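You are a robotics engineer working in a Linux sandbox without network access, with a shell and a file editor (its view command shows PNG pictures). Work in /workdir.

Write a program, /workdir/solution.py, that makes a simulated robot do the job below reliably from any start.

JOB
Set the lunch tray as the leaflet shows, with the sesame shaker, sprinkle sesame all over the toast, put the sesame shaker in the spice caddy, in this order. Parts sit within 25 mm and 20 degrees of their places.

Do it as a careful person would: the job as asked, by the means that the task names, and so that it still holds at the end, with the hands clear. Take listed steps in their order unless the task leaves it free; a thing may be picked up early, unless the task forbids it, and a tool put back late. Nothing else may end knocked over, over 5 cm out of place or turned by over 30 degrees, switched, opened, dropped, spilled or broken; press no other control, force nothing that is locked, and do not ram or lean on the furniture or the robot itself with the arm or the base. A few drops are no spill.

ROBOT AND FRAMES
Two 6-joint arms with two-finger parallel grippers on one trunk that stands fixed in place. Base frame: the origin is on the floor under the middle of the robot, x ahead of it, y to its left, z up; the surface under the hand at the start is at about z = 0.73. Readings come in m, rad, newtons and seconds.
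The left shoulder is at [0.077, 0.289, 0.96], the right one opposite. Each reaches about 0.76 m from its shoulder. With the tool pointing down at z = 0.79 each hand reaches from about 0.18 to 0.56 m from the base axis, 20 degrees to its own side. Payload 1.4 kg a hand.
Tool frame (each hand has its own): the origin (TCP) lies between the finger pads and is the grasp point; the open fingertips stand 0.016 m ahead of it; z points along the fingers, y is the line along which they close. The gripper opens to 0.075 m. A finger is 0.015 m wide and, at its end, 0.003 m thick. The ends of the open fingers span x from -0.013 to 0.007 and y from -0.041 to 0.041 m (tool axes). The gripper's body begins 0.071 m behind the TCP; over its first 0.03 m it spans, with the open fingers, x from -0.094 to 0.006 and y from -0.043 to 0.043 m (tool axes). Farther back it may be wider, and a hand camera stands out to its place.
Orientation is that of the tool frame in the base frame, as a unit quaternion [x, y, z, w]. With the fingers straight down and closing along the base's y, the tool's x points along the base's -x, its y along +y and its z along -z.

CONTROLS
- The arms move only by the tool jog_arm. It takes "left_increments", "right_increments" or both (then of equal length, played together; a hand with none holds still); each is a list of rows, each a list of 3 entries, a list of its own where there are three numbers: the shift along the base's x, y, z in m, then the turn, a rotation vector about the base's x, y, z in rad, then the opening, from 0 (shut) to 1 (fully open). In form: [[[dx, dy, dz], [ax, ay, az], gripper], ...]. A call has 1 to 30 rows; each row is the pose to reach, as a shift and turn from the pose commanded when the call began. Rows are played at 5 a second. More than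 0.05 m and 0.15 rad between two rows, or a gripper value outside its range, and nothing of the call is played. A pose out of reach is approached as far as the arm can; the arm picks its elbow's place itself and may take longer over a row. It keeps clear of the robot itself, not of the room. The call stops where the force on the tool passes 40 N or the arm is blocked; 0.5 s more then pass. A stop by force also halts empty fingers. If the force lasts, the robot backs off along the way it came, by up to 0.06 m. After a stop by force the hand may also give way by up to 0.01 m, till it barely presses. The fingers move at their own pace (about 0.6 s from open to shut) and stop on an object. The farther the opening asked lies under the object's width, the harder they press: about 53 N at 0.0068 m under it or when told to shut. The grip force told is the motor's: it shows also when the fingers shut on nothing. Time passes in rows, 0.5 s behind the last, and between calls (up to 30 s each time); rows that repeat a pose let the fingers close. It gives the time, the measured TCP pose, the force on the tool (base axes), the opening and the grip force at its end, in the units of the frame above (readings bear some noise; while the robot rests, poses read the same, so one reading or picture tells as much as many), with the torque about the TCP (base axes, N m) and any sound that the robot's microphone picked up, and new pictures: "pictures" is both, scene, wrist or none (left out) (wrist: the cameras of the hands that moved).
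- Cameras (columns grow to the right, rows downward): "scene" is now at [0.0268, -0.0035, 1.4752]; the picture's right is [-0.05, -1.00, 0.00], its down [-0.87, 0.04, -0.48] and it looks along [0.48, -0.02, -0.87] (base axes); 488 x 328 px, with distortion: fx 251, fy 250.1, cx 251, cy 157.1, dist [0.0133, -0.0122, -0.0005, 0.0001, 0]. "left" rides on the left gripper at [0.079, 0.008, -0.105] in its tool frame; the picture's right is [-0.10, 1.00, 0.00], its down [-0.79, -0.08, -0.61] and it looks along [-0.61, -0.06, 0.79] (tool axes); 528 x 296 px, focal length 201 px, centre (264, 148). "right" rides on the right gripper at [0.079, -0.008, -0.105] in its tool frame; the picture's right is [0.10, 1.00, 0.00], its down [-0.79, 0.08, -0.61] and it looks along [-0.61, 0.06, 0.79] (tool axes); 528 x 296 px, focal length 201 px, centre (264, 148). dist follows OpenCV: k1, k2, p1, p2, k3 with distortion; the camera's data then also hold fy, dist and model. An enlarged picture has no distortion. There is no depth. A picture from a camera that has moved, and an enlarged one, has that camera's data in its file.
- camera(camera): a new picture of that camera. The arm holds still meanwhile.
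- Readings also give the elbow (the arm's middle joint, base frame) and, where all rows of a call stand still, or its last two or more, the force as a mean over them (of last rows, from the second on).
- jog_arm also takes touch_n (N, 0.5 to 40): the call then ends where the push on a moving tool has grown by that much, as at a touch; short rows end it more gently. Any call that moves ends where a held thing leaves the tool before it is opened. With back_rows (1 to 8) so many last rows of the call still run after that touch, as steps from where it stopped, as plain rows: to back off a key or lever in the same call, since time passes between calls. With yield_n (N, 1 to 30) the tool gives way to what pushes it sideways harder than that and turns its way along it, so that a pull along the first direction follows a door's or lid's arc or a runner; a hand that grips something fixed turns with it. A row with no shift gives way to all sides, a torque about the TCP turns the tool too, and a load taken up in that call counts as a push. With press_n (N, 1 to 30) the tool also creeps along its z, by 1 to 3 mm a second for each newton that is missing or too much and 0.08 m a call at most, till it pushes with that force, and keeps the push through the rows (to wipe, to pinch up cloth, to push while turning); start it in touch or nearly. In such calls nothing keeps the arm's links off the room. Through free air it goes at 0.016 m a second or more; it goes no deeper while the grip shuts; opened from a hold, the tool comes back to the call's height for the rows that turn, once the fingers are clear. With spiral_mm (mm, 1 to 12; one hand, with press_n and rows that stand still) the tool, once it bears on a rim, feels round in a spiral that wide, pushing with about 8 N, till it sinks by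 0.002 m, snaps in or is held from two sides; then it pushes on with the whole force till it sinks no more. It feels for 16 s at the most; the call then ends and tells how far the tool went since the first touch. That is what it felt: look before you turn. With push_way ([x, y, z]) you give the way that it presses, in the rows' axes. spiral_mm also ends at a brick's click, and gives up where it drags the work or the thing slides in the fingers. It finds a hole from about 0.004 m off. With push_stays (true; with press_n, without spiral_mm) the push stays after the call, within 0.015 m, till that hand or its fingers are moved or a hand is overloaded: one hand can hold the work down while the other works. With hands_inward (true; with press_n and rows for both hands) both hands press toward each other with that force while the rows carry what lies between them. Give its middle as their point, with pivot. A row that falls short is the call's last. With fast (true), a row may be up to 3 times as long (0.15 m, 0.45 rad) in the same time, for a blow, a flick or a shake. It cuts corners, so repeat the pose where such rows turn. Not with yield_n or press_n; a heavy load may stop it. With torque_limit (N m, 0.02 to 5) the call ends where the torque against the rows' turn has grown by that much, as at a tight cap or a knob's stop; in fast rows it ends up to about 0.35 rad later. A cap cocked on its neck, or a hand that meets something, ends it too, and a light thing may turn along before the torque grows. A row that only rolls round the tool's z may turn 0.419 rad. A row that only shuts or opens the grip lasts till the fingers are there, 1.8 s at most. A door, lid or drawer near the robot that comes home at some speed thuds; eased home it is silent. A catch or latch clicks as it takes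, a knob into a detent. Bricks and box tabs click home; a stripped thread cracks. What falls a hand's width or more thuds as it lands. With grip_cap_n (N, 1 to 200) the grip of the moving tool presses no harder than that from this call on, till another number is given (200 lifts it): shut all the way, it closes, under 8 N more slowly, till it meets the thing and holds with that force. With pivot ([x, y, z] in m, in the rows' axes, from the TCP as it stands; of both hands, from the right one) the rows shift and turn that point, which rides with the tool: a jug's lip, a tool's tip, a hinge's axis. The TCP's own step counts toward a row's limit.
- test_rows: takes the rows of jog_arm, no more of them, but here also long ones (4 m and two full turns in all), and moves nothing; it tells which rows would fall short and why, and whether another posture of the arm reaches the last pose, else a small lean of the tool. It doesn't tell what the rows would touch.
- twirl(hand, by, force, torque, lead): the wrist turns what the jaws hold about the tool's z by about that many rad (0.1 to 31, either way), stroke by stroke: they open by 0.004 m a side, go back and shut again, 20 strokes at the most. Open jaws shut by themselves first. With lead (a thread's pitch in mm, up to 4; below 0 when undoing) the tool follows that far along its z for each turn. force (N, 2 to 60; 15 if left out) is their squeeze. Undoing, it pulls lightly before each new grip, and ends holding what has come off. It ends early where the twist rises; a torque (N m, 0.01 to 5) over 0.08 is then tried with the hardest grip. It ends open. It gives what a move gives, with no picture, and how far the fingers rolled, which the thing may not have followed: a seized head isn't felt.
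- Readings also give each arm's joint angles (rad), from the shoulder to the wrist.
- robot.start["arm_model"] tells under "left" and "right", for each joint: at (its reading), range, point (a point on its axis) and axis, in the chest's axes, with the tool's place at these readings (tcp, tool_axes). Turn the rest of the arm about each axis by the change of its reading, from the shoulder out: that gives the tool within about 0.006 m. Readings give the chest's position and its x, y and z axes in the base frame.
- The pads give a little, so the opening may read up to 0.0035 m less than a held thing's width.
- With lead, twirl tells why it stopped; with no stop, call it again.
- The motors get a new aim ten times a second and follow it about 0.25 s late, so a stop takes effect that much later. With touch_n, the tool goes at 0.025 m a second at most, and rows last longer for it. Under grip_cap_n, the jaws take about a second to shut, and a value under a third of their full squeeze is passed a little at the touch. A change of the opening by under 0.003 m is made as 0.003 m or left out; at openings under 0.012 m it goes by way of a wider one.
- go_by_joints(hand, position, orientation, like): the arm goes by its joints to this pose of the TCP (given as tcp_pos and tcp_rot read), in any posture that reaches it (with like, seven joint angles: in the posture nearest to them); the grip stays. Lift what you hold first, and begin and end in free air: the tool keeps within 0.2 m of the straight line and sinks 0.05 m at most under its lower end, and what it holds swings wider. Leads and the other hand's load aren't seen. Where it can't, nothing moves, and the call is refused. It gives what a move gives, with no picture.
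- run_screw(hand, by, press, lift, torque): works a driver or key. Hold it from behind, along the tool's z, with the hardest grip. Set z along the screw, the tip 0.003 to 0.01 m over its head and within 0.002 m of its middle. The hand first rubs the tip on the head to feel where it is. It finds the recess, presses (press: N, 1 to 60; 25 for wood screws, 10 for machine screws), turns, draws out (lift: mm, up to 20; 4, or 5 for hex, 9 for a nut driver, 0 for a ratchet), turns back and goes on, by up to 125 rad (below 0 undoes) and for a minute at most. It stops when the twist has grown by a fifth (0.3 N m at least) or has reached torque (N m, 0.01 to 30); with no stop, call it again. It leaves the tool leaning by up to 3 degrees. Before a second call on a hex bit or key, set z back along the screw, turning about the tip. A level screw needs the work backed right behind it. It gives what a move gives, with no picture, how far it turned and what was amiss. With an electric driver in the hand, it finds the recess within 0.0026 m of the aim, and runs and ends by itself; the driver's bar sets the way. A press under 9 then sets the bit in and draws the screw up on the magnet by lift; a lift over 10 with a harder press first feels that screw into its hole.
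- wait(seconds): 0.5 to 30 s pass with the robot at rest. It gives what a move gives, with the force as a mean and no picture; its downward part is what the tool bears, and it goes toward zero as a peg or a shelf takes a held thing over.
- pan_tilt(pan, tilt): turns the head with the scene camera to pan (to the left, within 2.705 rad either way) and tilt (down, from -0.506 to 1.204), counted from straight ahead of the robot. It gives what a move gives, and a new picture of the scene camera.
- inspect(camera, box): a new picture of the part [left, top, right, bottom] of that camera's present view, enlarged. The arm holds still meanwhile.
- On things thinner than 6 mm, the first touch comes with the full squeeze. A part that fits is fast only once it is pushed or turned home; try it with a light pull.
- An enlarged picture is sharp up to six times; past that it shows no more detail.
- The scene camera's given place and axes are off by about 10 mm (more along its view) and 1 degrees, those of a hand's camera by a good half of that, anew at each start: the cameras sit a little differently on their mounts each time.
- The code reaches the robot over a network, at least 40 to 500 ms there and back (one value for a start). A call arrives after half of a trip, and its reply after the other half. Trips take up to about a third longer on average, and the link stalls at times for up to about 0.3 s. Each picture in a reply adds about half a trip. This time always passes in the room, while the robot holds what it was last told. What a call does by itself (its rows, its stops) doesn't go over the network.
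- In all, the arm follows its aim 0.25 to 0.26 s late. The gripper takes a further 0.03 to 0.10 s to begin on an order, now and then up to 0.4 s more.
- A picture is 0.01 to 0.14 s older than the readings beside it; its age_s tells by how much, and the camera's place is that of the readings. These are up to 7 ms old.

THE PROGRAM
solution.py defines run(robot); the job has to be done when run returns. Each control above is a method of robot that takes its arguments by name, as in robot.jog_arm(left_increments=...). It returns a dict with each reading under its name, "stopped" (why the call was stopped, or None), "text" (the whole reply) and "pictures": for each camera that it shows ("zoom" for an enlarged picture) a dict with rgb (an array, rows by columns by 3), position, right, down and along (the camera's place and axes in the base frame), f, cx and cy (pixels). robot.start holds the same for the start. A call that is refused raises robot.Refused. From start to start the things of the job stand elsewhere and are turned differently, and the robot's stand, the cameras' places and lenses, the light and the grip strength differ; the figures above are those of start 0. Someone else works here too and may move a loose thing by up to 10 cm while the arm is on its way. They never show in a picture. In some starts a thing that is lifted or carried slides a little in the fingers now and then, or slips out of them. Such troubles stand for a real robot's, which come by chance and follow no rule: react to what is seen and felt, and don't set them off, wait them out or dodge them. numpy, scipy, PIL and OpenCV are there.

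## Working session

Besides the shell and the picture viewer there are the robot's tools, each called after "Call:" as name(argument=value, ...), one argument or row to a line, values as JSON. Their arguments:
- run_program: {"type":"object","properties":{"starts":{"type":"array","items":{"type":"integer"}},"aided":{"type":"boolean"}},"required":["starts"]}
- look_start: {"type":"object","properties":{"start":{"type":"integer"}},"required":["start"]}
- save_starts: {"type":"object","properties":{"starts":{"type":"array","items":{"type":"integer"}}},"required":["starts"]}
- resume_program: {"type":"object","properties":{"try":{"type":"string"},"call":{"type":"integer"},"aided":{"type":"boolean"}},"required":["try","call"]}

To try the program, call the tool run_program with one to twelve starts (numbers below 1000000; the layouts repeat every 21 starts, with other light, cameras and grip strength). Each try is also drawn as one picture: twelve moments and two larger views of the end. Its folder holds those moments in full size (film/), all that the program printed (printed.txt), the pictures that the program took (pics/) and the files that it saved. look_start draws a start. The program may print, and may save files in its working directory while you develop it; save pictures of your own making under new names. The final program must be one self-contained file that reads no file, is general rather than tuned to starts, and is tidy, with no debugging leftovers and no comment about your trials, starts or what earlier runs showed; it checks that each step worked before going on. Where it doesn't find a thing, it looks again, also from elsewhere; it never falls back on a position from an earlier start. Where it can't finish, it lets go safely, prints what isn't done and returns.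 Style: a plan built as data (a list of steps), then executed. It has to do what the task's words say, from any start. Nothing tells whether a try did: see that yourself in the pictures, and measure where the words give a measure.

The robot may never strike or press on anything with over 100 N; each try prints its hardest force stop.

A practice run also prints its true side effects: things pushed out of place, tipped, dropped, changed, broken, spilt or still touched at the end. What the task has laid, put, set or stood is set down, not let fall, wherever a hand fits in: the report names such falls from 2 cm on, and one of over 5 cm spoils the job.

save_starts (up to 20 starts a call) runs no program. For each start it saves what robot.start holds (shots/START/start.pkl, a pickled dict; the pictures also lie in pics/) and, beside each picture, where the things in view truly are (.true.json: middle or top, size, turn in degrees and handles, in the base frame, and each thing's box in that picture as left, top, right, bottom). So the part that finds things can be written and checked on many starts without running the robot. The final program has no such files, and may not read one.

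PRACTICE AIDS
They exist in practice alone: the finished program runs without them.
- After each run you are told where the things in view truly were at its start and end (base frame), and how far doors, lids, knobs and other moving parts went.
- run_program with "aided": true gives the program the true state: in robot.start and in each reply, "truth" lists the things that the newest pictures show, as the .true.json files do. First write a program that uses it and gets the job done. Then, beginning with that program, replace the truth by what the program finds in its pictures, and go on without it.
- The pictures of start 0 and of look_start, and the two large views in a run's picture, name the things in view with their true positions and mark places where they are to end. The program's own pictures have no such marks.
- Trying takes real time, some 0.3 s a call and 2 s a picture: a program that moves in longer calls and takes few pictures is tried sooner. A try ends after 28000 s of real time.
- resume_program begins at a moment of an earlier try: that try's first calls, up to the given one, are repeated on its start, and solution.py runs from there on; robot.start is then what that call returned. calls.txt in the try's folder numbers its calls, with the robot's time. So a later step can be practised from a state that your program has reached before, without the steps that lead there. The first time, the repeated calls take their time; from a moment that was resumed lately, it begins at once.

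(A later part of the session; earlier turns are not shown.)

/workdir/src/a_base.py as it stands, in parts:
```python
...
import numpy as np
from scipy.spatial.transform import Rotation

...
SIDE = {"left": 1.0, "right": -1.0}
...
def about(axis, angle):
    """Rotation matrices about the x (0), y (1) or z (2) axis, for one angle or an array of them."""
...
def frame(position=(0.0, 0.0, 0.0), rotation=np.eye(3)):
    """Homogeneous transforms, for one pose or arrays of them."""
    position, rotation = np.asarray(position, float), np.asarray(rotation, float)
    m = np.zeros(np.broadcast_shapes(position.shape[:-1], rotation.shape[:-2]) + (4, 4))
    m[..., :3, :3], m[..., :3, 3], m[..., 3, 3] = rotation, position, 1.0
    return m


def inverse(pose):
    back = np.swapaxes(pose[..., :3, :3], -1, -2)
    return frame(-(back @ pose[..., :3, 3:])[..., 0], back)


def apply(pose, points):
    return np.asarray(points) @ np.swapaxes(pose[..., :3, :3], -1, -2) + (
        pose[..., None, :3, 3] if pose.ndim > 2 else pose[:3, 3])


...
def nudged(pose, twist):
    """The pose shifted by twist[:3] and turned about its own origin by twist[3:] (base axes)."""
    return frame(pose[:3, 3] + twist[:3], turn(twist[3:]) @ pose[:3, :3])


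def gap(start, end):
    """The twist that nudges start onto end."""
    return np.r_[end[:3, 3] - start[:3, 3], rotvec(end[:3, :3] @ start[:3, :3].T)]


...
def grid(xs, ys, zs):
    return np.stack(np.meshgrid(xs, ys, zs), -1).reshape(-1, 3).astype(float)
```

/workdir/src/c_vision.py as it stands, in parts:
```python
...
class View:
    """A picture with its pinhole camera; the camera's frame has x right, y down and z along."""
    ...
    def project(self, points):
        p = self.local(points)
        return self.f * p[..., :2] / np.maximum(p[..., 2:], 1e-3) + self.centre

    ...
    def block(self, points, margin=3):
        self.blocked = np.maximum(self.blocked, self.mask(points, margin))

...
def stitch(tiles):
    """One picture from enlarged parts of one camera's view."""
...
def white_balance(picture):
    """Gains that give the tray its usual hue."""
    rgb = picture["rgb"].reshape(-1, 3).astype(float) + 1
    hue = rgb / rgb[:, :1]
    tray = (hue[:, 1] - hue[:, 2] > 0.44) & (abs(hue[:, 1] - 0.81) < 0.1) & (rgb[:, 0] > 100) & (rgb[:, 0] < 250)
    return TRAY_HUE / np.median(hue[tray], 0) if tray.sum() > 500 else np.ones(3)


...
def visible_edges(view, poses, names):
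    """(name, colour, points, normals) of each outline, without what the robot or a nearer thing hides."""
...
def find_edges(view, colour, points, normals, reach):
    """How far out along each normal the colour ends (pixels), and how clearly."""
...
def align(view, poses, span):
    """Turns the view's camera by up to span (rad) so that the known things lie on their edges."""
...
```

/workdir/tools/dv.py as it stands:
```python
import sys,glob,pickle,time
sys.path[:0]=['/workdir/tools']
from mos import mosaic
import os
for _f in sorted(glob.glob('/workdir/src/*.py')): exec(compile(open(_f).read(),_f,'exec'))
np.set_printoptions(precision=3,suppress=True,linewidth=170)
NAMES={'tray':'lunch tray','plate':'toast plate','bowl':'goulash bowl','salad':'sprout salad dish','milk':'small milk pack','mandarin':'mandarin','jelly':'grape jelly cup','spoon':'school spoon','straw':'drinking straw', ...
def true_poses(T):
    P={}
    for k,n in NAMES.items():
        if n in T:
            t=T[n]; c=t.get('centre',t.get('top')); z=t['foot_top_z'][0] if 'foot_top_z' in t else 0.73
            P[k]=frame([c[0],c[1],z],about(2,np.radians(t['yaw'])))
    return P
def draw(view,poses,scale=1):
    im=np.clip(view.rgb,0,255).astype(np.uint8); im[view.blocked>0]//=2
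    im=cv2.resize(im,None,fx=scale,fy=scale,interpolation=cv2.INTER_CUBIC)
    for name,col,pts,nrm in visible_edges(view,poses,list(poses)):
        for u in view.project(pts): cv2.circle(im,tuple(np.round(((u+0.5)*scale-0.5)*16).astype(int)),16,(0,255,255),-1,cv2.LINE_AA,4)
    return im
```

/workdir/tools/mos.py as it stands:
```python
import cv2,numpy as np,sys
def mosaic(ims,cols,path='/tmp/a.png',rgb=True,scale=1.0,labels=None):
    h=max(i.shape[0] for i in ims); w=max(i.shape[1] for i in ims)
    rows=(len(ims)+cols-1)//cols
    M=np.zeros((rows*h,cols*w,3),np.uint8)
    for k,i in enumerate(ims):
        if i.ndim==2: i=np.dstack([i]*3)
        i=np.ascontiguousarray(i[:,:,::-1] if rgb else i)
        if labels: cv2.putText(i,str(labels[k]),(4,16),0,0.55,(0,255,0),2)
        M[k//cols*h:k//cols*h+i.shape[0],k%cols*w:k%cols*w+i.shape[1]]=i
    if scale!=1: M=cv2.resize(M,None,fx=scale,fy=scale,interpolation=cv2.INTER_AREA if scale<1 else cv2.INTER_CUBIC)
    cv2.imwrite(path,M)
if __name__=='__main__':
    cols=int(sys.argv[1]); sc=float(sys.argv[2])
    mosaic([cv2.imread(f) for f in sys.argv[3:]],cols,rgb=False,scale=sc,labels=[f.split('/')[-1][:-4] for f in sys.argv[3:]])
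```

View /tmp/a.png

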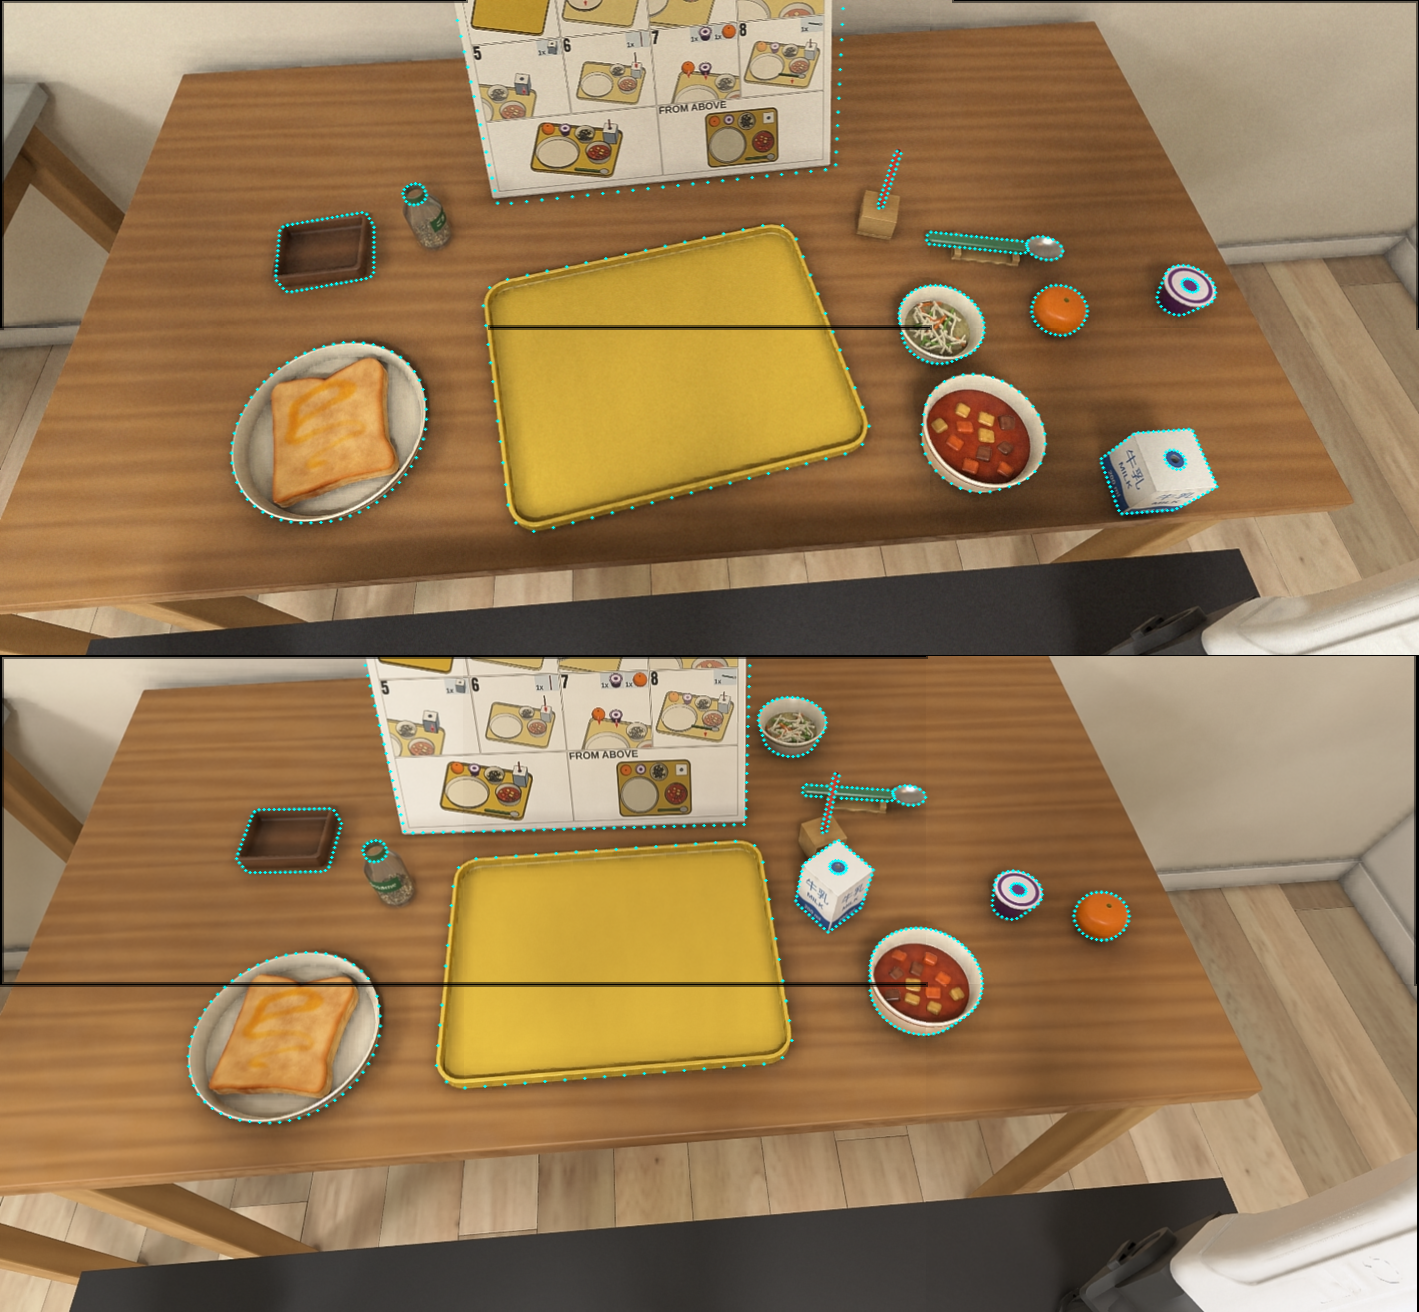

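```bash
cd /workdir; cat > src/d_arm.py <<'EOF'

# ---------------------------------------------------------------- the robot's build

OPENING = 0.075
WRIST_TO_TCP = np.array([0.044, 0.0, 0.1665])
UPPER_ARM, FOREARM, FOREARM_BEND, WRIST_LINK = 0.264, 0.25224, 0.2402, 0.074
JOINT_LOW = np.array([-2.583, -1.536, 0.035, -1.536, 0.035, -2.059])
JOINT_HIGH = np.array([3.019, 2.059, 3.054, 1.536, 3.107, 2.059])
FINGERTIP = np.array([0.005, 0.0013, 0.016])
# A finger's sections: z, x from, x to, thickness.
FINGER = np.array([[0.016, -0.008, 0.006, 0.003], [-0.004, -0.020, 0.007, 0.007], [-0.066, -0.082, 0.009, 0.028],
                   [-0.085, -0.094, 0.009, 0.029]])


def shoulder(hand):
    return np.array([0.06, 0.3 * SIDE[hand], 0.96])


def chain(hand, joints):
    """The tool's pose, and a point on each joint's axis with that axis, for any array of joint angles."""
    s, q = SIDE[hand], np.moveaxis(np.asarray(joints, float), -1, 0)
    links = (([0, 0, 0], 2, -s, q[0]), ([0.02, 0, 0], 1, 1, q[1]), ([0, 0, UPPER_ARM], 1, 1, q[2]),
             ([-0.06, 0, 0.245], 1, 1, q[3]), ([0, 0, WRIST_LINK], 0, -s, q[4] - np.pi / 2), ([0, 0, 0], 2, -s, q[5]))
    pose, points, axes = frame(shoulder(hand)), [], []
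    for offset, axis, sign, angle in links:
        pose = pose @ frame(offset, about(axis, sign * angle))
        points.append(pose[..., :3, 3])
        axes.append(sign * pose[..., :3, axis])
    return pose @ frame(WRIST_TO_TCP), np.stack(points, -2), np.stack(axes, -2)


def joints_for(hand, tool):
    """Joint angles for tool poses, and the room (rad) that is left to the nearest limit; below 0 is out of reach."""
    s, rotation = SIDE[hand], tool[..., :3, :3]
    wrist = tool[..., :3, 3] - rotation @ WRIST_TO_TCP - shoulder(hand)
    azimuth = np.arctan2(wrist[..., 1], wrist[..., 0])
    local = about(2, -azimuth) @ rotation
    pitch = np.arctan2(local[..., 0, 2], local[..., 2, 2]) % (2 * np.pi)
    out = np.hypot(wrist[..., 0], wrist[..., 1]) - 0.02 - WRIST_LINK * np.sin(pitch)
    up = wrist[..., 2] - WRIST_LINK * np.cos(pitch)
    stretch = (out ** 2 + up ** 2 - UPPER_ARM ** 2 - FOREARM ** 2) / (2 * UPPER_ARM * FOREARM)
    bend = np.arccos(np.clip(stretch, -1, 1))
    lift = np.arctan2(out, up) - np.arctan2(FOREARM * np.sin(bend), UPPER_ARM + FOREARM * np.cos(bend))
    joints = np.stack([-s * azimuth, lift, bend + FOREARM_BEND, pitch - lift - bend - FOREARM_BEND,
                       np.pi / 2 + s * np.arcsin(np.clip(local[..., 1, 2], -1, 1)),
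                       -s * np.arctan2(local[..., 1, 0], local[..., 1, 1])], -1)
    room = np.minimum(joints - JOINT_LOW, JOINT_HIGH - joints).min(-1)
    return joints, np.minimum(room, 1.5 * (0.97 - stretch))


def finger_corners(width, side):
    return np.array([[x, side * (width / 2 + y), z] for z, x0, x1, thick in FINGER for x in (x0, x1) for y in (0, thick)])


BODY_CORNERS = grid([-0.094, 0.009], [-0.045, 0.045], [-0.071, -0.105])


def fingertips_in(view):
    """The pixels of the two open fingers' tips, seen against the tray."""
    grey = cv2.GaussianBlur(view.rgb[..., 0], (0, 0), 0.8)
    _, parts = cv2.connectedComponents((grey < (np.percentile(grey, 10) + np.median(grey[:40])) / 2).astype(np.uint8))
    tips = []
    for half in np.array_split(np.arange(view.size[0]), 2):
        foot = parts[-3, half]
        if not foot.any():
            return None
        v, u = np.nonzero(parts == np.bincount(foot[foot > 0]).argmax())
        top = v <= v.min() + 2
        tips.append([u[top].mean(), v.min() + 2.5 - top.sum() / (v == v.min() + 2).sum()])
    return np.array(tips)


def fit_mount(view, tool, width):
    """The camera's true pose on the hand, from where it sees the fingertips; None if they aren't seen."""
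    pixels = fingertips_in(view)
    if pixels is None:
        return None
    given = inverse(tool) @ view.given
    tips = np.array([(FINGERTIP + [0, width / 2, 0]) * [1, side, 1] for side in (-1, 1)])
    spread = np.array([0.005, 0.005, 0.005, 0.01, 0.01, 0.01])

    def misfit(twist):
        view.pose = nudged(given, twist)
        return np.r_[(view.project(tips) - pixels).ravel() / 0.7, twist / spread]

    result = least_squares(misfit, np.zeros(6), x_scale=spread)
    return nudged(given, result.x) if result.cost < 25 else None

EOF
sed -i 's/^from scipy.spatial.transform import Rotation/from scipy.optimize import least_squares\nfrom scipy.spatial.transform import Rotation/' src/a_base.py
cat >> tools/dv.py <<'EOF'
def tool_of(r,h): return frame(r[h+'_tcp_pos'],Rotation.from_quat(r[h+'_tcp_rot']).as_matrix())
def q_of(r,h): return np.delete(r[h+'_joint angles'],2)
def block_hand(v,mount,width):
    keep=v.pose; v.pose=mount
    for s in (-1,1):
        c=finger_corners(width,s)
        for k in range(3): v.block(c[4*k:4*k+8],3)
    v.block(BODY_CORNERS,3); v.pose=keep
EOF
cat > /tmp/t2.py <<'EOF'
exec(open('/workdir/tools/dv.py').read())
ims=[];D=[];M=[]
for i in range(10):
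    o=pickle.load(open(f'runs/007_start{i}/survey.pkl','rb')); P=true_poses(o['T']); mounts={};G={}
    for h,r,z in o['fing']:
        if r[h+'_width']>0.07:
            v=View(z['pictures']['zoom']); m=fit_mount(v,tool_of(r,h),r[h+'_width']); mounts[h]=m
            G[h]=white_balance(r['pictures'][h])
            if m is None: print('no mount',i,h); continue
            g=gap(inverse(tool_of(r,h))@v.given,m); M.append(g*[1,SIDE[h],1,1,1,1])
    for k,(h,r) in enumerate(o['wrist']):
        if mounts[h] is None: continue
        T=tool_of(r,h); v=View(r['pictures'][h],G[h],T@mounts[h]); block_hand(v,mounts[h],r[h+'_width'])
        e=v.pose; align(v,P,0.17)
        Q,seen,info=fit(v,P,{n:np.array([.0004,.0004,0,0,0,0.006 if SHAPES[n].period else 0]) for n in P if n not in('caddy',)},(e,np.diag([.02]*3+[.1]*3)**2),reaches=(12,8,5,3,2,2))
        q=sum(a*b for a,b in seen.values())/max(1,sum(b for a,b in seen.values()))
        true=v.pose@inverse(mounts[h])
        D.append(dict(i=i,h=h,q=q_of(r,h),T=T,true=true,cam=v.pose,mount=mounts[h],info=info,ok=q,force=r[h+'_force'],tq=r[h+'_ft_torque']))
        if i in (0,): print(i,h,'%.2f'%q,np.round(gap(T,true)[:3]*1000,1),np.round(np.degrees(gap(T,true)[3:]),1),np.round(np.sqrt(np.diag(np.linalg.inv(info+np.eye(6))))*1000,1),q_of(r,h))
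        if i==0 and k in (0,1,3,5,12,14): ims.append(draw(v,Q,1))
print(np.mean(M,0)*1000,np.std(M,0)*1000)
print(np.percentile([d['ok'] for d in D],[5,10,25,50]))
pickle.dump(D,open('/tmp/D.pkl','wb'))
mosaic(ims,2,scale=1.3)
EOF
python3 /tmp/t2.py
```

```text
no mount 0 left
no mount 0 right
no mount 1 left
no mount 1 right
no mount 2 left
no mount 2 right
no mount 3 left
no mount 3 right
no mount 4 left
no mount 4 right
no mount 6 left
no mount 6 right
no mount 7 left
no mount 7 right
no mount 8 left
no mount 8 right
no mount 9 left
no mount 9 right
[-7.123  0.058  5.635  4.703 -1.768 -9.494] [7.35  2.071 8.069 2.765 1.158 4.055]
[0.704 0.738 0.787 0.842]Traceback (most recent call last):
  File "/tmp/t2.py", line 24, in <module>
    mosaic(ims,2,scale=1.3)
    ~~~~~~^^^^^^^^^^^^^^^^^
  File "/workdir/tools/mos.py", line 3, in mosaic
    h=max(i.shape[0] for i in ims); w=max(i.shape[1] for i in ims)
ValueError: max() iterable argument is empty
```

View /tmp/a.png

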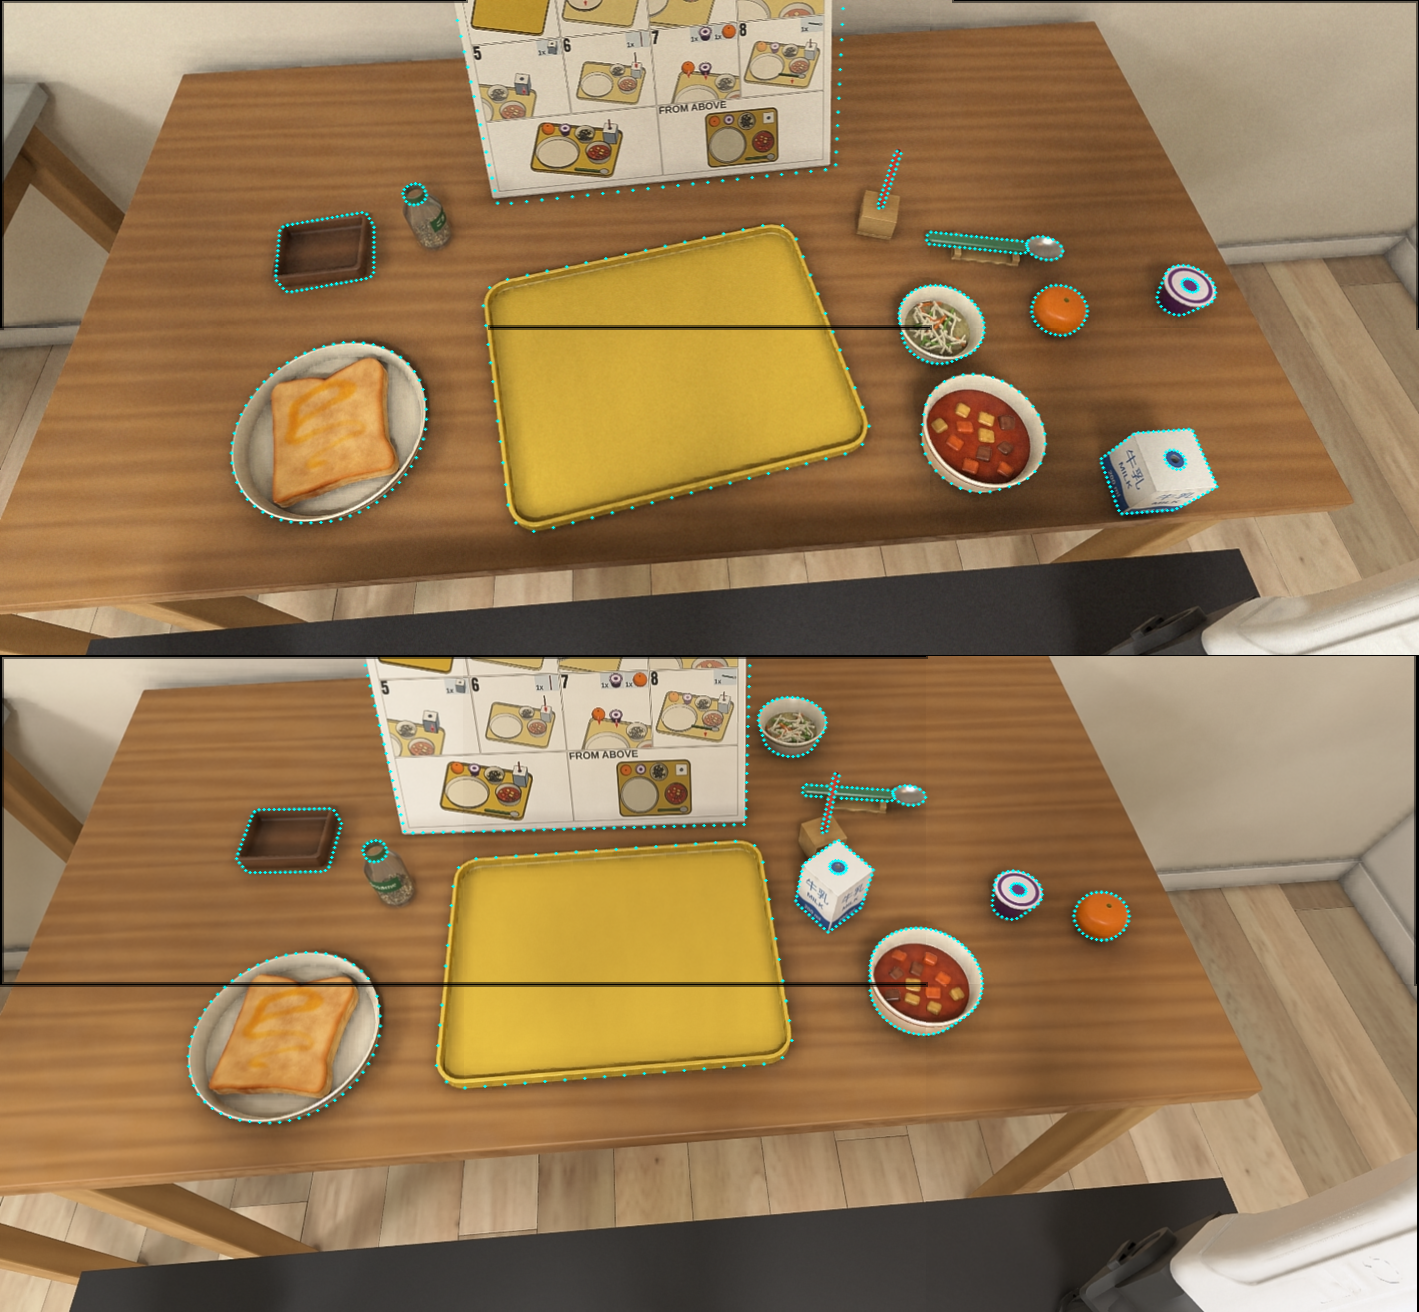

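```bash
cd /workdir; cat > /tmp/t3.py <<'EOF'
exec(open('/workdir/tools/dv.py').read())
ims=[]
for i in (0,1,5):
    o=pickle.load(open(f'runs/007_start{i}/survey.pkl','rb'))
    for h,r,z in o['fing']:
        if r[h+'_width']>0.07:
            v=View(z['pictures']['zoom']); px=fingertips_in(v); w=r[h+'_width']
            tips=np.array([(FINGERTIP + [0, w / 2, 0]) * [1, side, 1] for side in (-1, 1)])
            print(px.ravel(), v.project(apply(tool_of(r,h),tips)).ravel(),w)
            ims.append(z['pictures']['zoom']['rgb'])
mosaic(ims,3,scale=0.6)
EOF
python3 /tmp/t3.py
```

```text
[522.5  -0.5 522.5  -0.5] [128.803 174.898 400.97  152.225] 0.0749
[ 1.857 -0.3    1.857 -0.3  ] [123.779 157.47  396.489 179.484] 0.0749
[483.   -0.5 483.   -0.5] [126.541 175.584 398.899 152.516] 0.0749
[146.591 142.5   146.591 142.5  ] [127.73  151.495 402.199 174.23 ] 0.0749
[121.4   171.    389.167 149.5  ] [127.255 175.566 399.285 152.096] 0.0749
[104.72  126.227 423.172 159.269] [129.5   154.178 403.286 177.106] 0.0749
```

View /tmp/a.png

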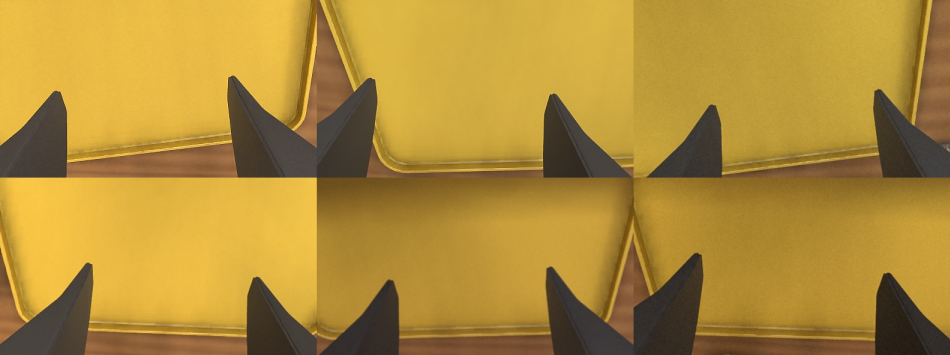

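```bash
cd /workdir; python3 - <<'EOF'
s=open('src/d_arm.py').read()
s=s.replace('''    grey = cv2.GaussianBlur(view.rgb[..., 0], (0, 0), 0.8)
    _, parts = cv2.connectedComponents((grey < (np.percentile(grey, 10) + np.median(grey[:40])) / 2).astype(np.uint8))
''','''    warmth = cv2.GaussianBlur(view.rgb[..., 0] - view.rgb[..., 2], (0, 0), 0.8)
    fingers = cv2.morphologyEx((warmth < 0.33 * np.median(warmth)).astype(np.uint8), cv2.MORPH_OPEN, np.ones((2, 2)))
    _, parts = cv2.connectedComponents(fingers)
''').replace("[0.005, 0.005, 0.005, 0.01, 0.01, 0.01]","[0.008, 0.008, 0.008, 0.01, 0.01, 0.01]")
open('src/d_arm.py','w').write(s)
EOF
sed -i 's/^pickle.dump(D/print(np.round(np.array(M)[:,:3].T*1000));pickle.dump(D/' /tmp/t2.py; python3 /tmp/t2.py
```

```text
0 left 0.82 [-4.4 -6.9  1.9] [-1.8 -2.7  4.3] [0.9 1.3 0.7 2.3 3.1 2. ] [0.597 0.737 1.14  1.272 1.574 0.604]
0 left 0.86 [-4.9 -6.8  1.1] [-1.8 -2.4  4.2] [1.1 1.4 0.7 2.5 3.6 2.1] [0.595 0.731 1.143 1.272 1.573 0.606]
0 left 0.96 [-4.6  4.3  5.8] [ 0.2 -4.3  4.6] [ 3.8  2.4  2.7  9.9 12.4  7.7] [-0.148  0.346  1.785  1.009  1.639 -1.552]
0 left 0.74 [-2.1 -1.6  7.3] [-2.5 -2.1  2.5] [ 5.5  1.3  1.7  4.8 12.6  5.2] [ 0.236  0.187  1.873  0.641  1.609 -0.747]
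0 left 0.98 [ 0.2 -2.6  1.3] [-0.1 -3.3  3.6] [ 4.4  2.1  2.5  6.2 14.   3. ] [0.166 0.284 1.759 1.262 1.421 0.646]
0 left 0.90 [-9.9 -9.1  1.3] [-3.5 -2.9  4. ] [2.2 2.3 2.6 5.4 8.5 3.7] [0.806 0.323 1.696 1.063 2.032 0.063]
0 left 0.84 [-4.9 -2.6  7.9] [-1.6 -2.7  3.2] [2.9 1.6 1.9 4.7 8.7 3.8] [0.264 0.131 1.911 0.846 1.419 1.037]
0 left 0.96 [-3.7 -1.8  5.5] [-0.3 -3.6  4.2] [2.3 0.9 1.8 3.6 8.5 1.7] [ 0.     0.684  1.243  1.19   1.545 -0.298]
0 left 0.90 [-3.6 -2.2  5. ] [-0.7 -2.5  3.4] [2.  1.1 1.2 2.5 6.2 1.3] [0.213 0.271 1.712 1.063 1.318 0.75 ]
0 right 0.87 [ 2.  -7.3  1.6] [-2.6  0.5 -0.6] [0.7 0.9 0.5 1.5 2.6 1.3] [0.593 0.731 1.154 1.269 1.576 0.604]
0 right 0.84 [ 0.3 -6.4  1.3] [-2.7  0.4 -0.5] [0.8 1.  0.5 1.6 2.7 1.4] [0.588 0.728 1.152 1.269 1.574 0.599]
0 right 0.80 [ -1.6 -10.6   8.1] [-1.5  0.6  0.5] [1.6 1.5 0.8 3.4 4.8 2. ] [0.665 0.557 1.384 1.227 1.642 1.241]
0 right 0.85 [ 2.  -9.3 -0.5] [-3.3  0.2 -0.9] [0.9 1.  0.7 1.5 3.  1.6] [0.794 0.59  1.344 1.049 1.59  1.018]
0 right 0.77 [-1.9 -4.2  1.5] [-0.9  2.4 -0.9] [1.  0.7 1.2 2.2 4.  2.2] [-0.086 -0.136  2.234  0.995  1.302 -1.45 ]
0 right 0.83 [ 0.1 -4.   3.1] [-0.7  1.5 -0.3] [1.5 0.7 1.1 1.9 5.1 2.1] [-0.03   0.159  1.84   1.201  1.374 -1.138]
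0 right 0.95 [ 3.9 -6.5  4.1] [-2.2  0.   0.5] [0.9 1.1 1.1 2.7 2.9 2. ] [0.618 0.319 1.819 1.274 1.674 0.991]
0 right 0.86 [ 1.9 -1.   5.2] [-1.3  1.2 -0.4] [1.1 0.8 0.7 2.4 3.9 1.6] [-0.127  0.473  1.627  1.367  1.573 -0.145]
0 right 0.97 [ 3.2 -6.4  6.1] [-1.9  0.5 -0.5] [1.3 1.8 1.1 6.9 5.  1.9] [ 0.534  0.197  2.033  1.031  1.831 -0.97 ]
no mount 6 right
[-4.564  0.72   5.958  0.436 -0.169 -1.831] [4.519 4.045 5.282 3.836 0.651 5.87 ]
[0.675 0.729 0.792 0.845]
[[-11. -12.  -1.  -4.   2.  -6.  -7.  -0.   1.  -6.   1. -14.  -1.  -0.  -8.  -3.  -6.  -8.  -3.]
 [  5.  -5.  -2.   6.   4.  -8.   3.  -5.   4.   1.   2.  -2.   7.   2.  -0.  -0.   1.   4.  -3.]
 [  6.   9.   2.   2.   3.   6.   0.   1.   1.   9.  -2.  14.   4.  -2.  11.  10.  10.  15.  13.]]
```

```bash
cd /workdir; sed -i 's/FINGERTIP = np.array(\[0.005, 0.0013, 0.016\])/FINGERTIP = np.array([0.005, 0.0017, 0.016])/; s/result.cost < 25/result.cost < 40/' src/d_arm.py; python3 /tmp/t2.py | tail -6; cat > /tmp/t4.py <<'EOF'
exec(open('/workdir/tools/dv.py').read())
D=pickle.load(open('/tmp/D.pkl','rb'))
def jac(h,q,p):
    T,pts,ax=chain(h,q); return np.vstack([np.cross(ax,p-pts).T,ax.T])
from collections import defaultdict
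G=defaultdict(list)
for d in D:
    if d['ok']>0.65: G[d['i'],d['h']].append(d)
for key in list(G)[:6]:
    print(key)
    for d in G[key]:
        e=gap(d['T'],d['true']); J=jac(d['h'],d['q'],d['T'][:3,3]); R=d['T'][:3,:3]
        print('  dq',np.round(np.degrees(np.linalg.solve(J,e)),1),' tool',np.round(R.T@e[:3]*1000),np.round(np.degrees(R.T@e[3:]),1),' q',np.round(d['q'],1))
EOF
python3 /tmp/t4.py
```

```text
no mount 6 right
[-3.846  0.813  4.772  0.437 -0.171 -1.831] [4.563 4.085 5.337 3.834 0.658 5.872]
[0.673 0.723 0.792 0.845]
[[-10. -11.  -1.  -3.   3.  -5.  -6.   1.   1.  -5.   1. -14.  -0.   0.  -7.  -2.  -5.  -7.  -2.]
 [  5.  -5.  -2.   6.   5.  -8.   3.  -5.   4.   1.   2.  -2.   7.   2.  -0.  -0.   1.   4.  -3.]
 [  5.   8.   1.   1.   2.   5.  -1.  -1.  -0.   8.  -3.  13.   3.  -3.  10.   9.   8.  14.  11.]]
(0, 'left')
  dq [ 0.6 -4.   6.2 -5.4 -0.   4.9]  tool [ 4. -7. -1.] [ 1.9 -2.6 -4.3]  q [0.6 0.7 1.1 1.3 1.6 0.6]
  dq [ 0.6 -3.8  6.  -5.2 -0.2  4.8]  tool [ 4. -7. -0.] [ 1.8 -2.3 -4.2]  q [0.6 0.7 1.1 1.3 1.6 0.6]
  dq [-0.9 -3.8  4.  -4.2 -0.4  3.6]  tool [ 5. -4. -4.] [-3.9 -0.5 -4.8]  q [-0.1  0.3  1.8  1.   1.6 -1.6]
  dq [-0.1 -2.7  2.2 -2.2 -0.7  3.1]  tool [-3. -1. -7.] [-1.4 -2.4 -3.3]  q [ 0.2  0.2  1.9  0.6  1.6 -0.7]
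  dq [ 0.1 -3.7  3.7 -4.  -0.   3.7]  tool [ 1. -3.  1.] [ 2.4 -3.1 -3.1]  q [0.2 0.3 1.8 1.3 1.4 0.6]
  dq [ 1.5 -1.8  1.5 -1.3 -0.1  6.2]  tool [ -0. -11.  -7.] [ 0.3 -2.1 -5.6]  q [0.8 0.3 1.7 1.1 2.  0.1]
  dq [ 0.5 -4.3  4.1 -3.4  0.2  3.8]  tool [ 5. -1. -6.] [ 3.  -1.8 -2.8]  q [0.3 0.1 1.9 0.8 1.4 1. ]
  dq [-0.3 -4.6  6.2 -5.3 -0.3  4. ]  tool [ 2. -3. -4.] [-0.8 -3.6 -4.1]  q [ 0.   0.7  1.2  1.2  1.5 -0.3]
  dq [ 0.2 -4.   4.2 -3.7  0.1  3.7]  tool [ 4. -1. -3.] [ 2.2 -2.5 -2.6]  q [0.2 0.3 1.7 1.1 1.3 0.8]
(0, 'right')
  dq [-0.3  1.5 -2.6  3.   1.9  0.3]  tool [-3. -7. -0.] [2.6 0.5 0.6]  q [0.6 0.7 1.2 1.3 1.6 0.6]
  dq [-0.   1.3 -2.1  2.7  2.   0.4]  tool [-1. -6. -0.] [2.7 0.4 0.5]  q [0.6 0.7 1.2 1.3 1.6 0.6]
  dq [-0.8 -0.8 -0.4  2.4  0.8 -1.4]  tool [ -6. -11.  -6.] [ 1.5 -0.3 -0.6]  q [0.7 0.6 1.4 1.2 1.6 1.2]
  dq [-0.3  1.2 -2.   3.2  2.3  0.3]  tool [-5. -9.  1.] [ 3.3 -0.7  0.5]  q [0.8 0.6 1.3 1.  1.6 1. ]
  dq [-0.   1.8 -1.7  2.   1.2  0.8]  tool [ 3.  1. -2.] [-1.8  1.4  1.4]  q [-0.1 -0.1  2.2  1.   1.3 -1.4]
  dq [-0.2  1.4 -1.9  1.9  0.8  0.2]  tool [ 2. -1. -3.] [-0.9  1.3  0.6]  q [-0.   0.2  1.8  1.2  1.4 -1.1]
  dq [-0.5  1.  -1.6  2.   2.  -0.4]  tool [-7. -6. -2.] [ 2.1 -0.8 -0.1]  q [0.6 0.3 1.8 1.3 1.7 1. ]
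  dq [ 0.3  1.2 -2.2  2.   1.1  1.2]  tool [-1. -1. -4.] [1.  1.2 0.8]  q [-0.1  0.5  1.6  1.4  1.6 -0.1]
  dq [-0.7  1.  -1.6  2.   1.5 -0.1]  tool [ 7. -4. -3.] [-0.5  2.   0.2]  q [ 0.5  0.2  2.   1.   1.8 -1. ]
(1, 'left')
  dq [-0.2  1.8 -2.6  3.   1.6 -0.7]  tool [-3.  6. -0.] [-2.6  0.8  0.5]  q [0.6 0.5 1.5 1.1 1.6 0.7]
  dq [-0.2  2.  -2.7  3.1  1.5 -0.7]  tool [-3.  5.  0.] [-2.6  1.   0.5]  q [0.6 0.5 1.5 1.1 1.6 0.6]
  dq [-0.5  2.2 -3.3  4.1  1.4 -0.7]  tool [4. 8. 2.] [-1.6  3.   0.6]  q [0.8 0.6 1.3 0.9 1.7 0. ]
  dq [ 0.3  1.8 -2.9  3.1  2.   0.3]  tool [ 3.  2. -1.] [0.2 2.8 0.5]  q [ 0.5  0.5  1.4  1.   1.8 -0.9]
  dq [ 0.1  2.1 -2.5  2.7  1.9 -1.1]  tool [-1.  6. -2.] [-2.3  1.9  1. ]  q [0.5 0.2 1.9 1.1 1.5 0.2]
  dq [ 1.3  0.  -0.5  1.3  1.2  1.2]  tool [ 4. -2. -2.] [-1.5  0.6 -0. ]  q [-0.4  0.1  1.9  1.2  1.5  0.3]
  dq [ 0.7  1.  -2.   2.2  1.4  0.7]  tool [ 1. -2. -3.] [-0.7  1.8 -0.2]  q [-0.3  0.7  1.2  1.4  1.4 -0.5]
  dq [ 0.8  1.8 -2.   1.8  1.4 -0.3]  tool [-0. -1.  3.] [-1.7  0.9  1.2]  q [-0.2  0.3  1.8  0.8  1.7  0.4]
(1, 'right')
  dq [ 1.5 -3.3  4.4 -5.1 -0.8 -0.8]  tool [ 6. 10. -1.] [-3.2 -2.5 -2.3]  q [0.7 0.6 1.4 1.1 1.6 0.7]
  dq [ 1.5 -2.8  3.7 -4.6 -0.8 -0.4]  tool [ 5. 11. -1.] [-3.1 -2.3 -2. ]  q [0.7 0.6 1.4 1.2 1.6 0.7]
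  dq [-0.  -4.   4.8 -5.6 -1.1 -2.1]  tool [ 2.  1. -1.] [-4.7 -1.2 -2.9]  q [0.2 0.5 1.4 1.4 1.4 1.1]
  dq [ 1.2 -3.2  2.4 -3.  -1.2 -1. ]  tool [ 9.  2. -4.] [-3.8  0.  -2.6]  q [0.4 0.2 1.9 1.1 1.5 1.3]
  dq [ 1.4 -3.5  2.7 -3.4  0.1  0.1]  tool [-7.  4. -3.] [ 2.6 -2.8 -2.2]  q [ 0.   0.1  1.9  1.1  1.4 -0.8]
  dq [-1.8 -4.   2.  -2.  -2.9 -3.6]  tool [ -6.   0. -10.] [-4.   0.8 -1. ]  q [-0.2 -0.1  2.2  0.7  1.8  1.2]
  dq [ 2.  -2.8  2.8 -3.6  0.6 -0.6]  tool [12.  8. -9.] [-3.6 -0.5 -2.3]  q [0.9 0.3 1.9 0.4 1.6 1.3]
(2, 'left')
  dq [ 0.2  1.7 -2.7  2.   0.9 -2. ]  tool [-1.  2.  2.] [-1.3 -0.   2.2]  q [0.8 0.9 0.8 1.4 1.6 0.8]
  dq [ 0.3  1.9 -3.3  2.4  1.1 -2. ]  tool [-1.  2.  1.] [-1.5 -0.1  2.3]  q [0.8 0.9 0.8 1.4 1.6 0.8]
  dq [ 0.2 -0.3 -0.   0.4  0.7 -1.6]  tool [ 1.  1. -2.] [-0.6  0.2  1.8]  q [ 0.1  0.2  1.9  0.8  1.4 -0.3]
  dq [ 0.5 -0.5 -0.4  1.4  0.5 -1.8]  tool [ 3. -0. -3.] [-0.5  0.4  2.1]  q [-0.2 -0.1  2.2  0.4  1.3  0.6]
  dq [ 0.4 -0.4 -0.2  1.   0.2 -1. ]  tool [ 1.  0. -3.] [0.  0.2 1.6]  q [ 0.2  0.1  2.3  0.6  2.1 -0.7]
  dq [ 0.4 -0.5 -0.2  0.   0.2 -1.6]  tool [-2.  2. -3.] [-0.6 -0.   2. ]  q [ 0.2  0.1  2.1  1.   1.5 -1.2]
  dq [ 0.8 -0.2 -0.1 -0.1  0.5 -1.7]  tool [ 1.  0. -1.] [-0.3 -0.7  2.4]  q [0.3 0.1 1.9 1.4 1.6 0.7]
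  dq [ 0.5 -0.2 -0.3  0.8  1.1 -1.8]  tool [ 0.  1. -2.] [-0.6  0.8  2.1]  q [ 0.4  0.1  1.9  0.7  1.3 -0.6]
  dq [ 0.2 -0.9  0.4 -0.3 -0.3 -1.8]  tool [-1.  0. -4.] [-0.3 -0.8  1.9]  q [ 0.   0.5  1.4  1.2  1.8 -0.7]
(2, 'right')
  dq [-0.4  1.3 -2.8  3.1  0.2  0. ]  tool [-2. -3. -5.] [0.9 1.4 0.5]  q [0.4 0.4 1.7 1.1 1.6 0.4]
  dq [-0.5  0.8 -1.5  2.   0.4  0. ]  tool [-1. -4. -3.] [0.9 0.9 0.5]  q [0.4 0.4 1.7 1.1 1.6 0.4]
  dq [-0.2  0.6 -1.1  2.1  1.1 -0.1]  tool [-3. -2. -1.] [ 1.6 -0.8  0.7]  q [ 0.4 -0.1  2.2  0.8  1.2  1.3]
  dq [-0.5  1.  -1.   1.3 -0.3 -0.5]  tool [ 1. -0. -2.] [-1.   0.6  0.4]  q [ 0.  -0.1  2.2  1.   1.3 -0.8]
  dq [-0.1  1.2 -2.   2.9  0.1  0.3]  tool [-1. -1.  1.] [1.9 0.5 0.9]  q [-0.2  0.3  1.9  0.4  1.3  1.2]
  dq [-0.4  0.2 -0.8  1.9  0.4 -0.5]  tool [-4. -3. -1.] [ 1.3 -0.5  0.1]  q [0.4 0.4 1.8 0.6 1.4 1.5]
  dq [ 1.2 -0.1 -0.3  1.5  1.8  2.1]  tool [ 3.  5. -2.] [1.  1.5 1.1]  q [ 0.5  0.1  1.9  0.7  1.5 -0.3]
  dq [-0.4  0.8 -2.   1.9 -0.6 -0.5]  tool [ 1. -3. -3.] [-1.   0.2 -0.4]  q [ 0.3  0.4  1.7  1.2  2.1 -0.6]
  dq [-1.3  0.9 -1.9  2.9 -0.1 -0.9]  tool [ 6. -3. -4.] [-1.3  1.7  0.1]  q [ 0.5 -0.2  2.3  0.8  1.7 -0.7]
```

```bash
cd /workdir; cat > /tmp/t5.py <<'EOF'
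exec(open('/workdir/tools/dv.py').read())
from collections import defaultdict
S=defaultdict(list)
def collect(v,Q,tag):
    for name,col,pts,nrm in visible_edges(v,Q,list(Q)):
        off,cl=find_edges(v,col,pts,nrm,3); d=v.local(pts)[:,2]; loc=apply(inverse(Q[name]),pts)
        for o,c,dd,l in zip(off,cl,d,loc):
            if c>0.3 and dd/v.f<0.0016:
                key=round(l[2]/0.004)*4
                if name=='spoon': key=('end' if col=='green' and l[0]<-0.072 else 'neck' if col=='green' and l[0]>0.033 else 'tip' if l[0]>0.07 else 'side')
                if name=='straw': key='top' if l[2]>0.124 else 'low' if l[2]<0.033 else 'side'
                if name=='tray' and abs(l[0])>0.162 and abs(l[1])>0.122: key='corner%d'%key
                S[name,col,str(key),tag].append(o*dd/v.f*1000)
D=pickle.load(open('/tmp/D.pkl','rb'))
for i in range(10):
    o=pickle.load(open(f'runs/007_start{i}/survey.pkl','rb')); P=true_poses(o['T'])
    sp={n:np.array([.0004,.0004,0,0,0,0.006 if SHAPES[n].period else 0]) for n in P}
    pic=stitch([z['pictures']['zoom'] for z in o['tiles']]); v=View(pic,white_balance(pic))
    v.blocked=cv2.dilate((pic['rgb'].max(2)==0).astype(np.float32),np.ones((5,5)))
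    align(v,P,0.045); Q,seen,_=fit(v,P,sp,(v.given,np.diag([.01]*3+[.02]*3)**2),reaches=(12,8,5,3,2,2)); collect(v,Q,'s')
    print(i,np.round(gap(v.given,v.pose)[:3]*1000),np.round(np.degrees(gap(v.given,v.pose)[3:]),1))
    for h,r in o['wrist']:
        d=[d for d in D if d['i']==i and d['h']==h and np.allclose(d['q'],q_of(r,h))]
        if not d or d[0]['ok']<0.7: continue
        d=d[0]; v=View(r['pictures'][h],white_balance(r['pictures'][h]),d['cam']); block_hand(v,d['mount'],r[h+'_width'])
        Q,seen,_=fit(v,P,sp,(d['cam'],np.diag([.01]*3+[.02]*3)**2),reaches=(3,2,2)); collect(v,Q,'w')
last=None
for k in sorted({k[:3] for k in S}):
    if k[:2]!=last: print('\n',k[:2],end=': '); last=k[:2]
    a,b=S[k+('s',)],S[k+('w',)]
    if len(a)+len(b)>60: print(k[2],'%.1f/%.1f'%(np.median(a or [9]),np.median(b or [9])),end=' | ')
EOF
python3 /tmp/t5.py
```

```text
0 [11. -6.  5.] [ 0.8 -0.8  0.6]
1 [ 3.  2. -3.] [0.6 0.9 0.4]
2 [-10.  -2.  13.] [ 0.2  0.8 -0.4]
3 [-9.  2.  3.] [0.9 0.3 0.4]
4 [-15.  -3.   5.] [-0.6  0.9 -0.7]
5 [-6.  1. -3.] [-0.4  0.8  0.1]
6 [ 1. -8. -1.] [ 0.6 -0.1  0.3]
7 [-4.  2. -2.] [-0.1 -0.4 -0.3]
8 [ 5. -4.  9.] [ 0.4 -0.5  2. ]
9 [10. -3.  9.] [0.3 0.2 0.2]

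 ('bowl', 'pale'): 20 0.1/0.3 | 56 -0.1/0.0 | 
 ('caddy', 'dark'): 0 1.0/-2.1 | 20 -1.0/-2.0 | 
 ('jelly', 'cup'): 0 -0.1/-0.1 | 32 -0.0/0.1 | 
 ('jelly', 'purple'): 32 -0.1/-0.2 | 
 ('mandarin', 'orange'): 12 -0.9/-1.0 | 20 -0.2/-0.0 | 28 -1.0/-1.1 | 32 -1.2/-1.0 | 36 -1.1/-0.7 | 4 -0.9/-1.1 | 
 ('milk', 'blue'): 72 -1.1/-1.2 | 
 ('milk', 'carton'): 0 -0.5/-1.0 | 72 -0.1/-0.0 | 
 ('plate', 'pale'): 0 -2.1/-3.3 | 20 0.2/0.1 | 4 -2.1/-3.7 | 
 ('salad', 'pale'): 36 -0.0/-0.0 | 4 -0.9/-0.2 | 
 ('shaker', 'green'): 76 0.4/0.6 | 80 0.4/0.3 | 84 0.9/0.1 | 
 ('spoon', 'green'): end -1.3/-1.2 | neck -1.9/-1.9 | side -0.5/-0.6 | 
 ('spoon', 'pale'): side 0.2/0.2 | tip 0.4/0.3 | 
 ('straw', 'red'): low 1.2/1.2 | side -0.2/-0.2 | top -0.5/-0.4 | 
 ('tray', 'yellow'): 0 0.7/-0.2 | 16 -0.0/0.1 | corner16 -1.0/-0.8 | 
```

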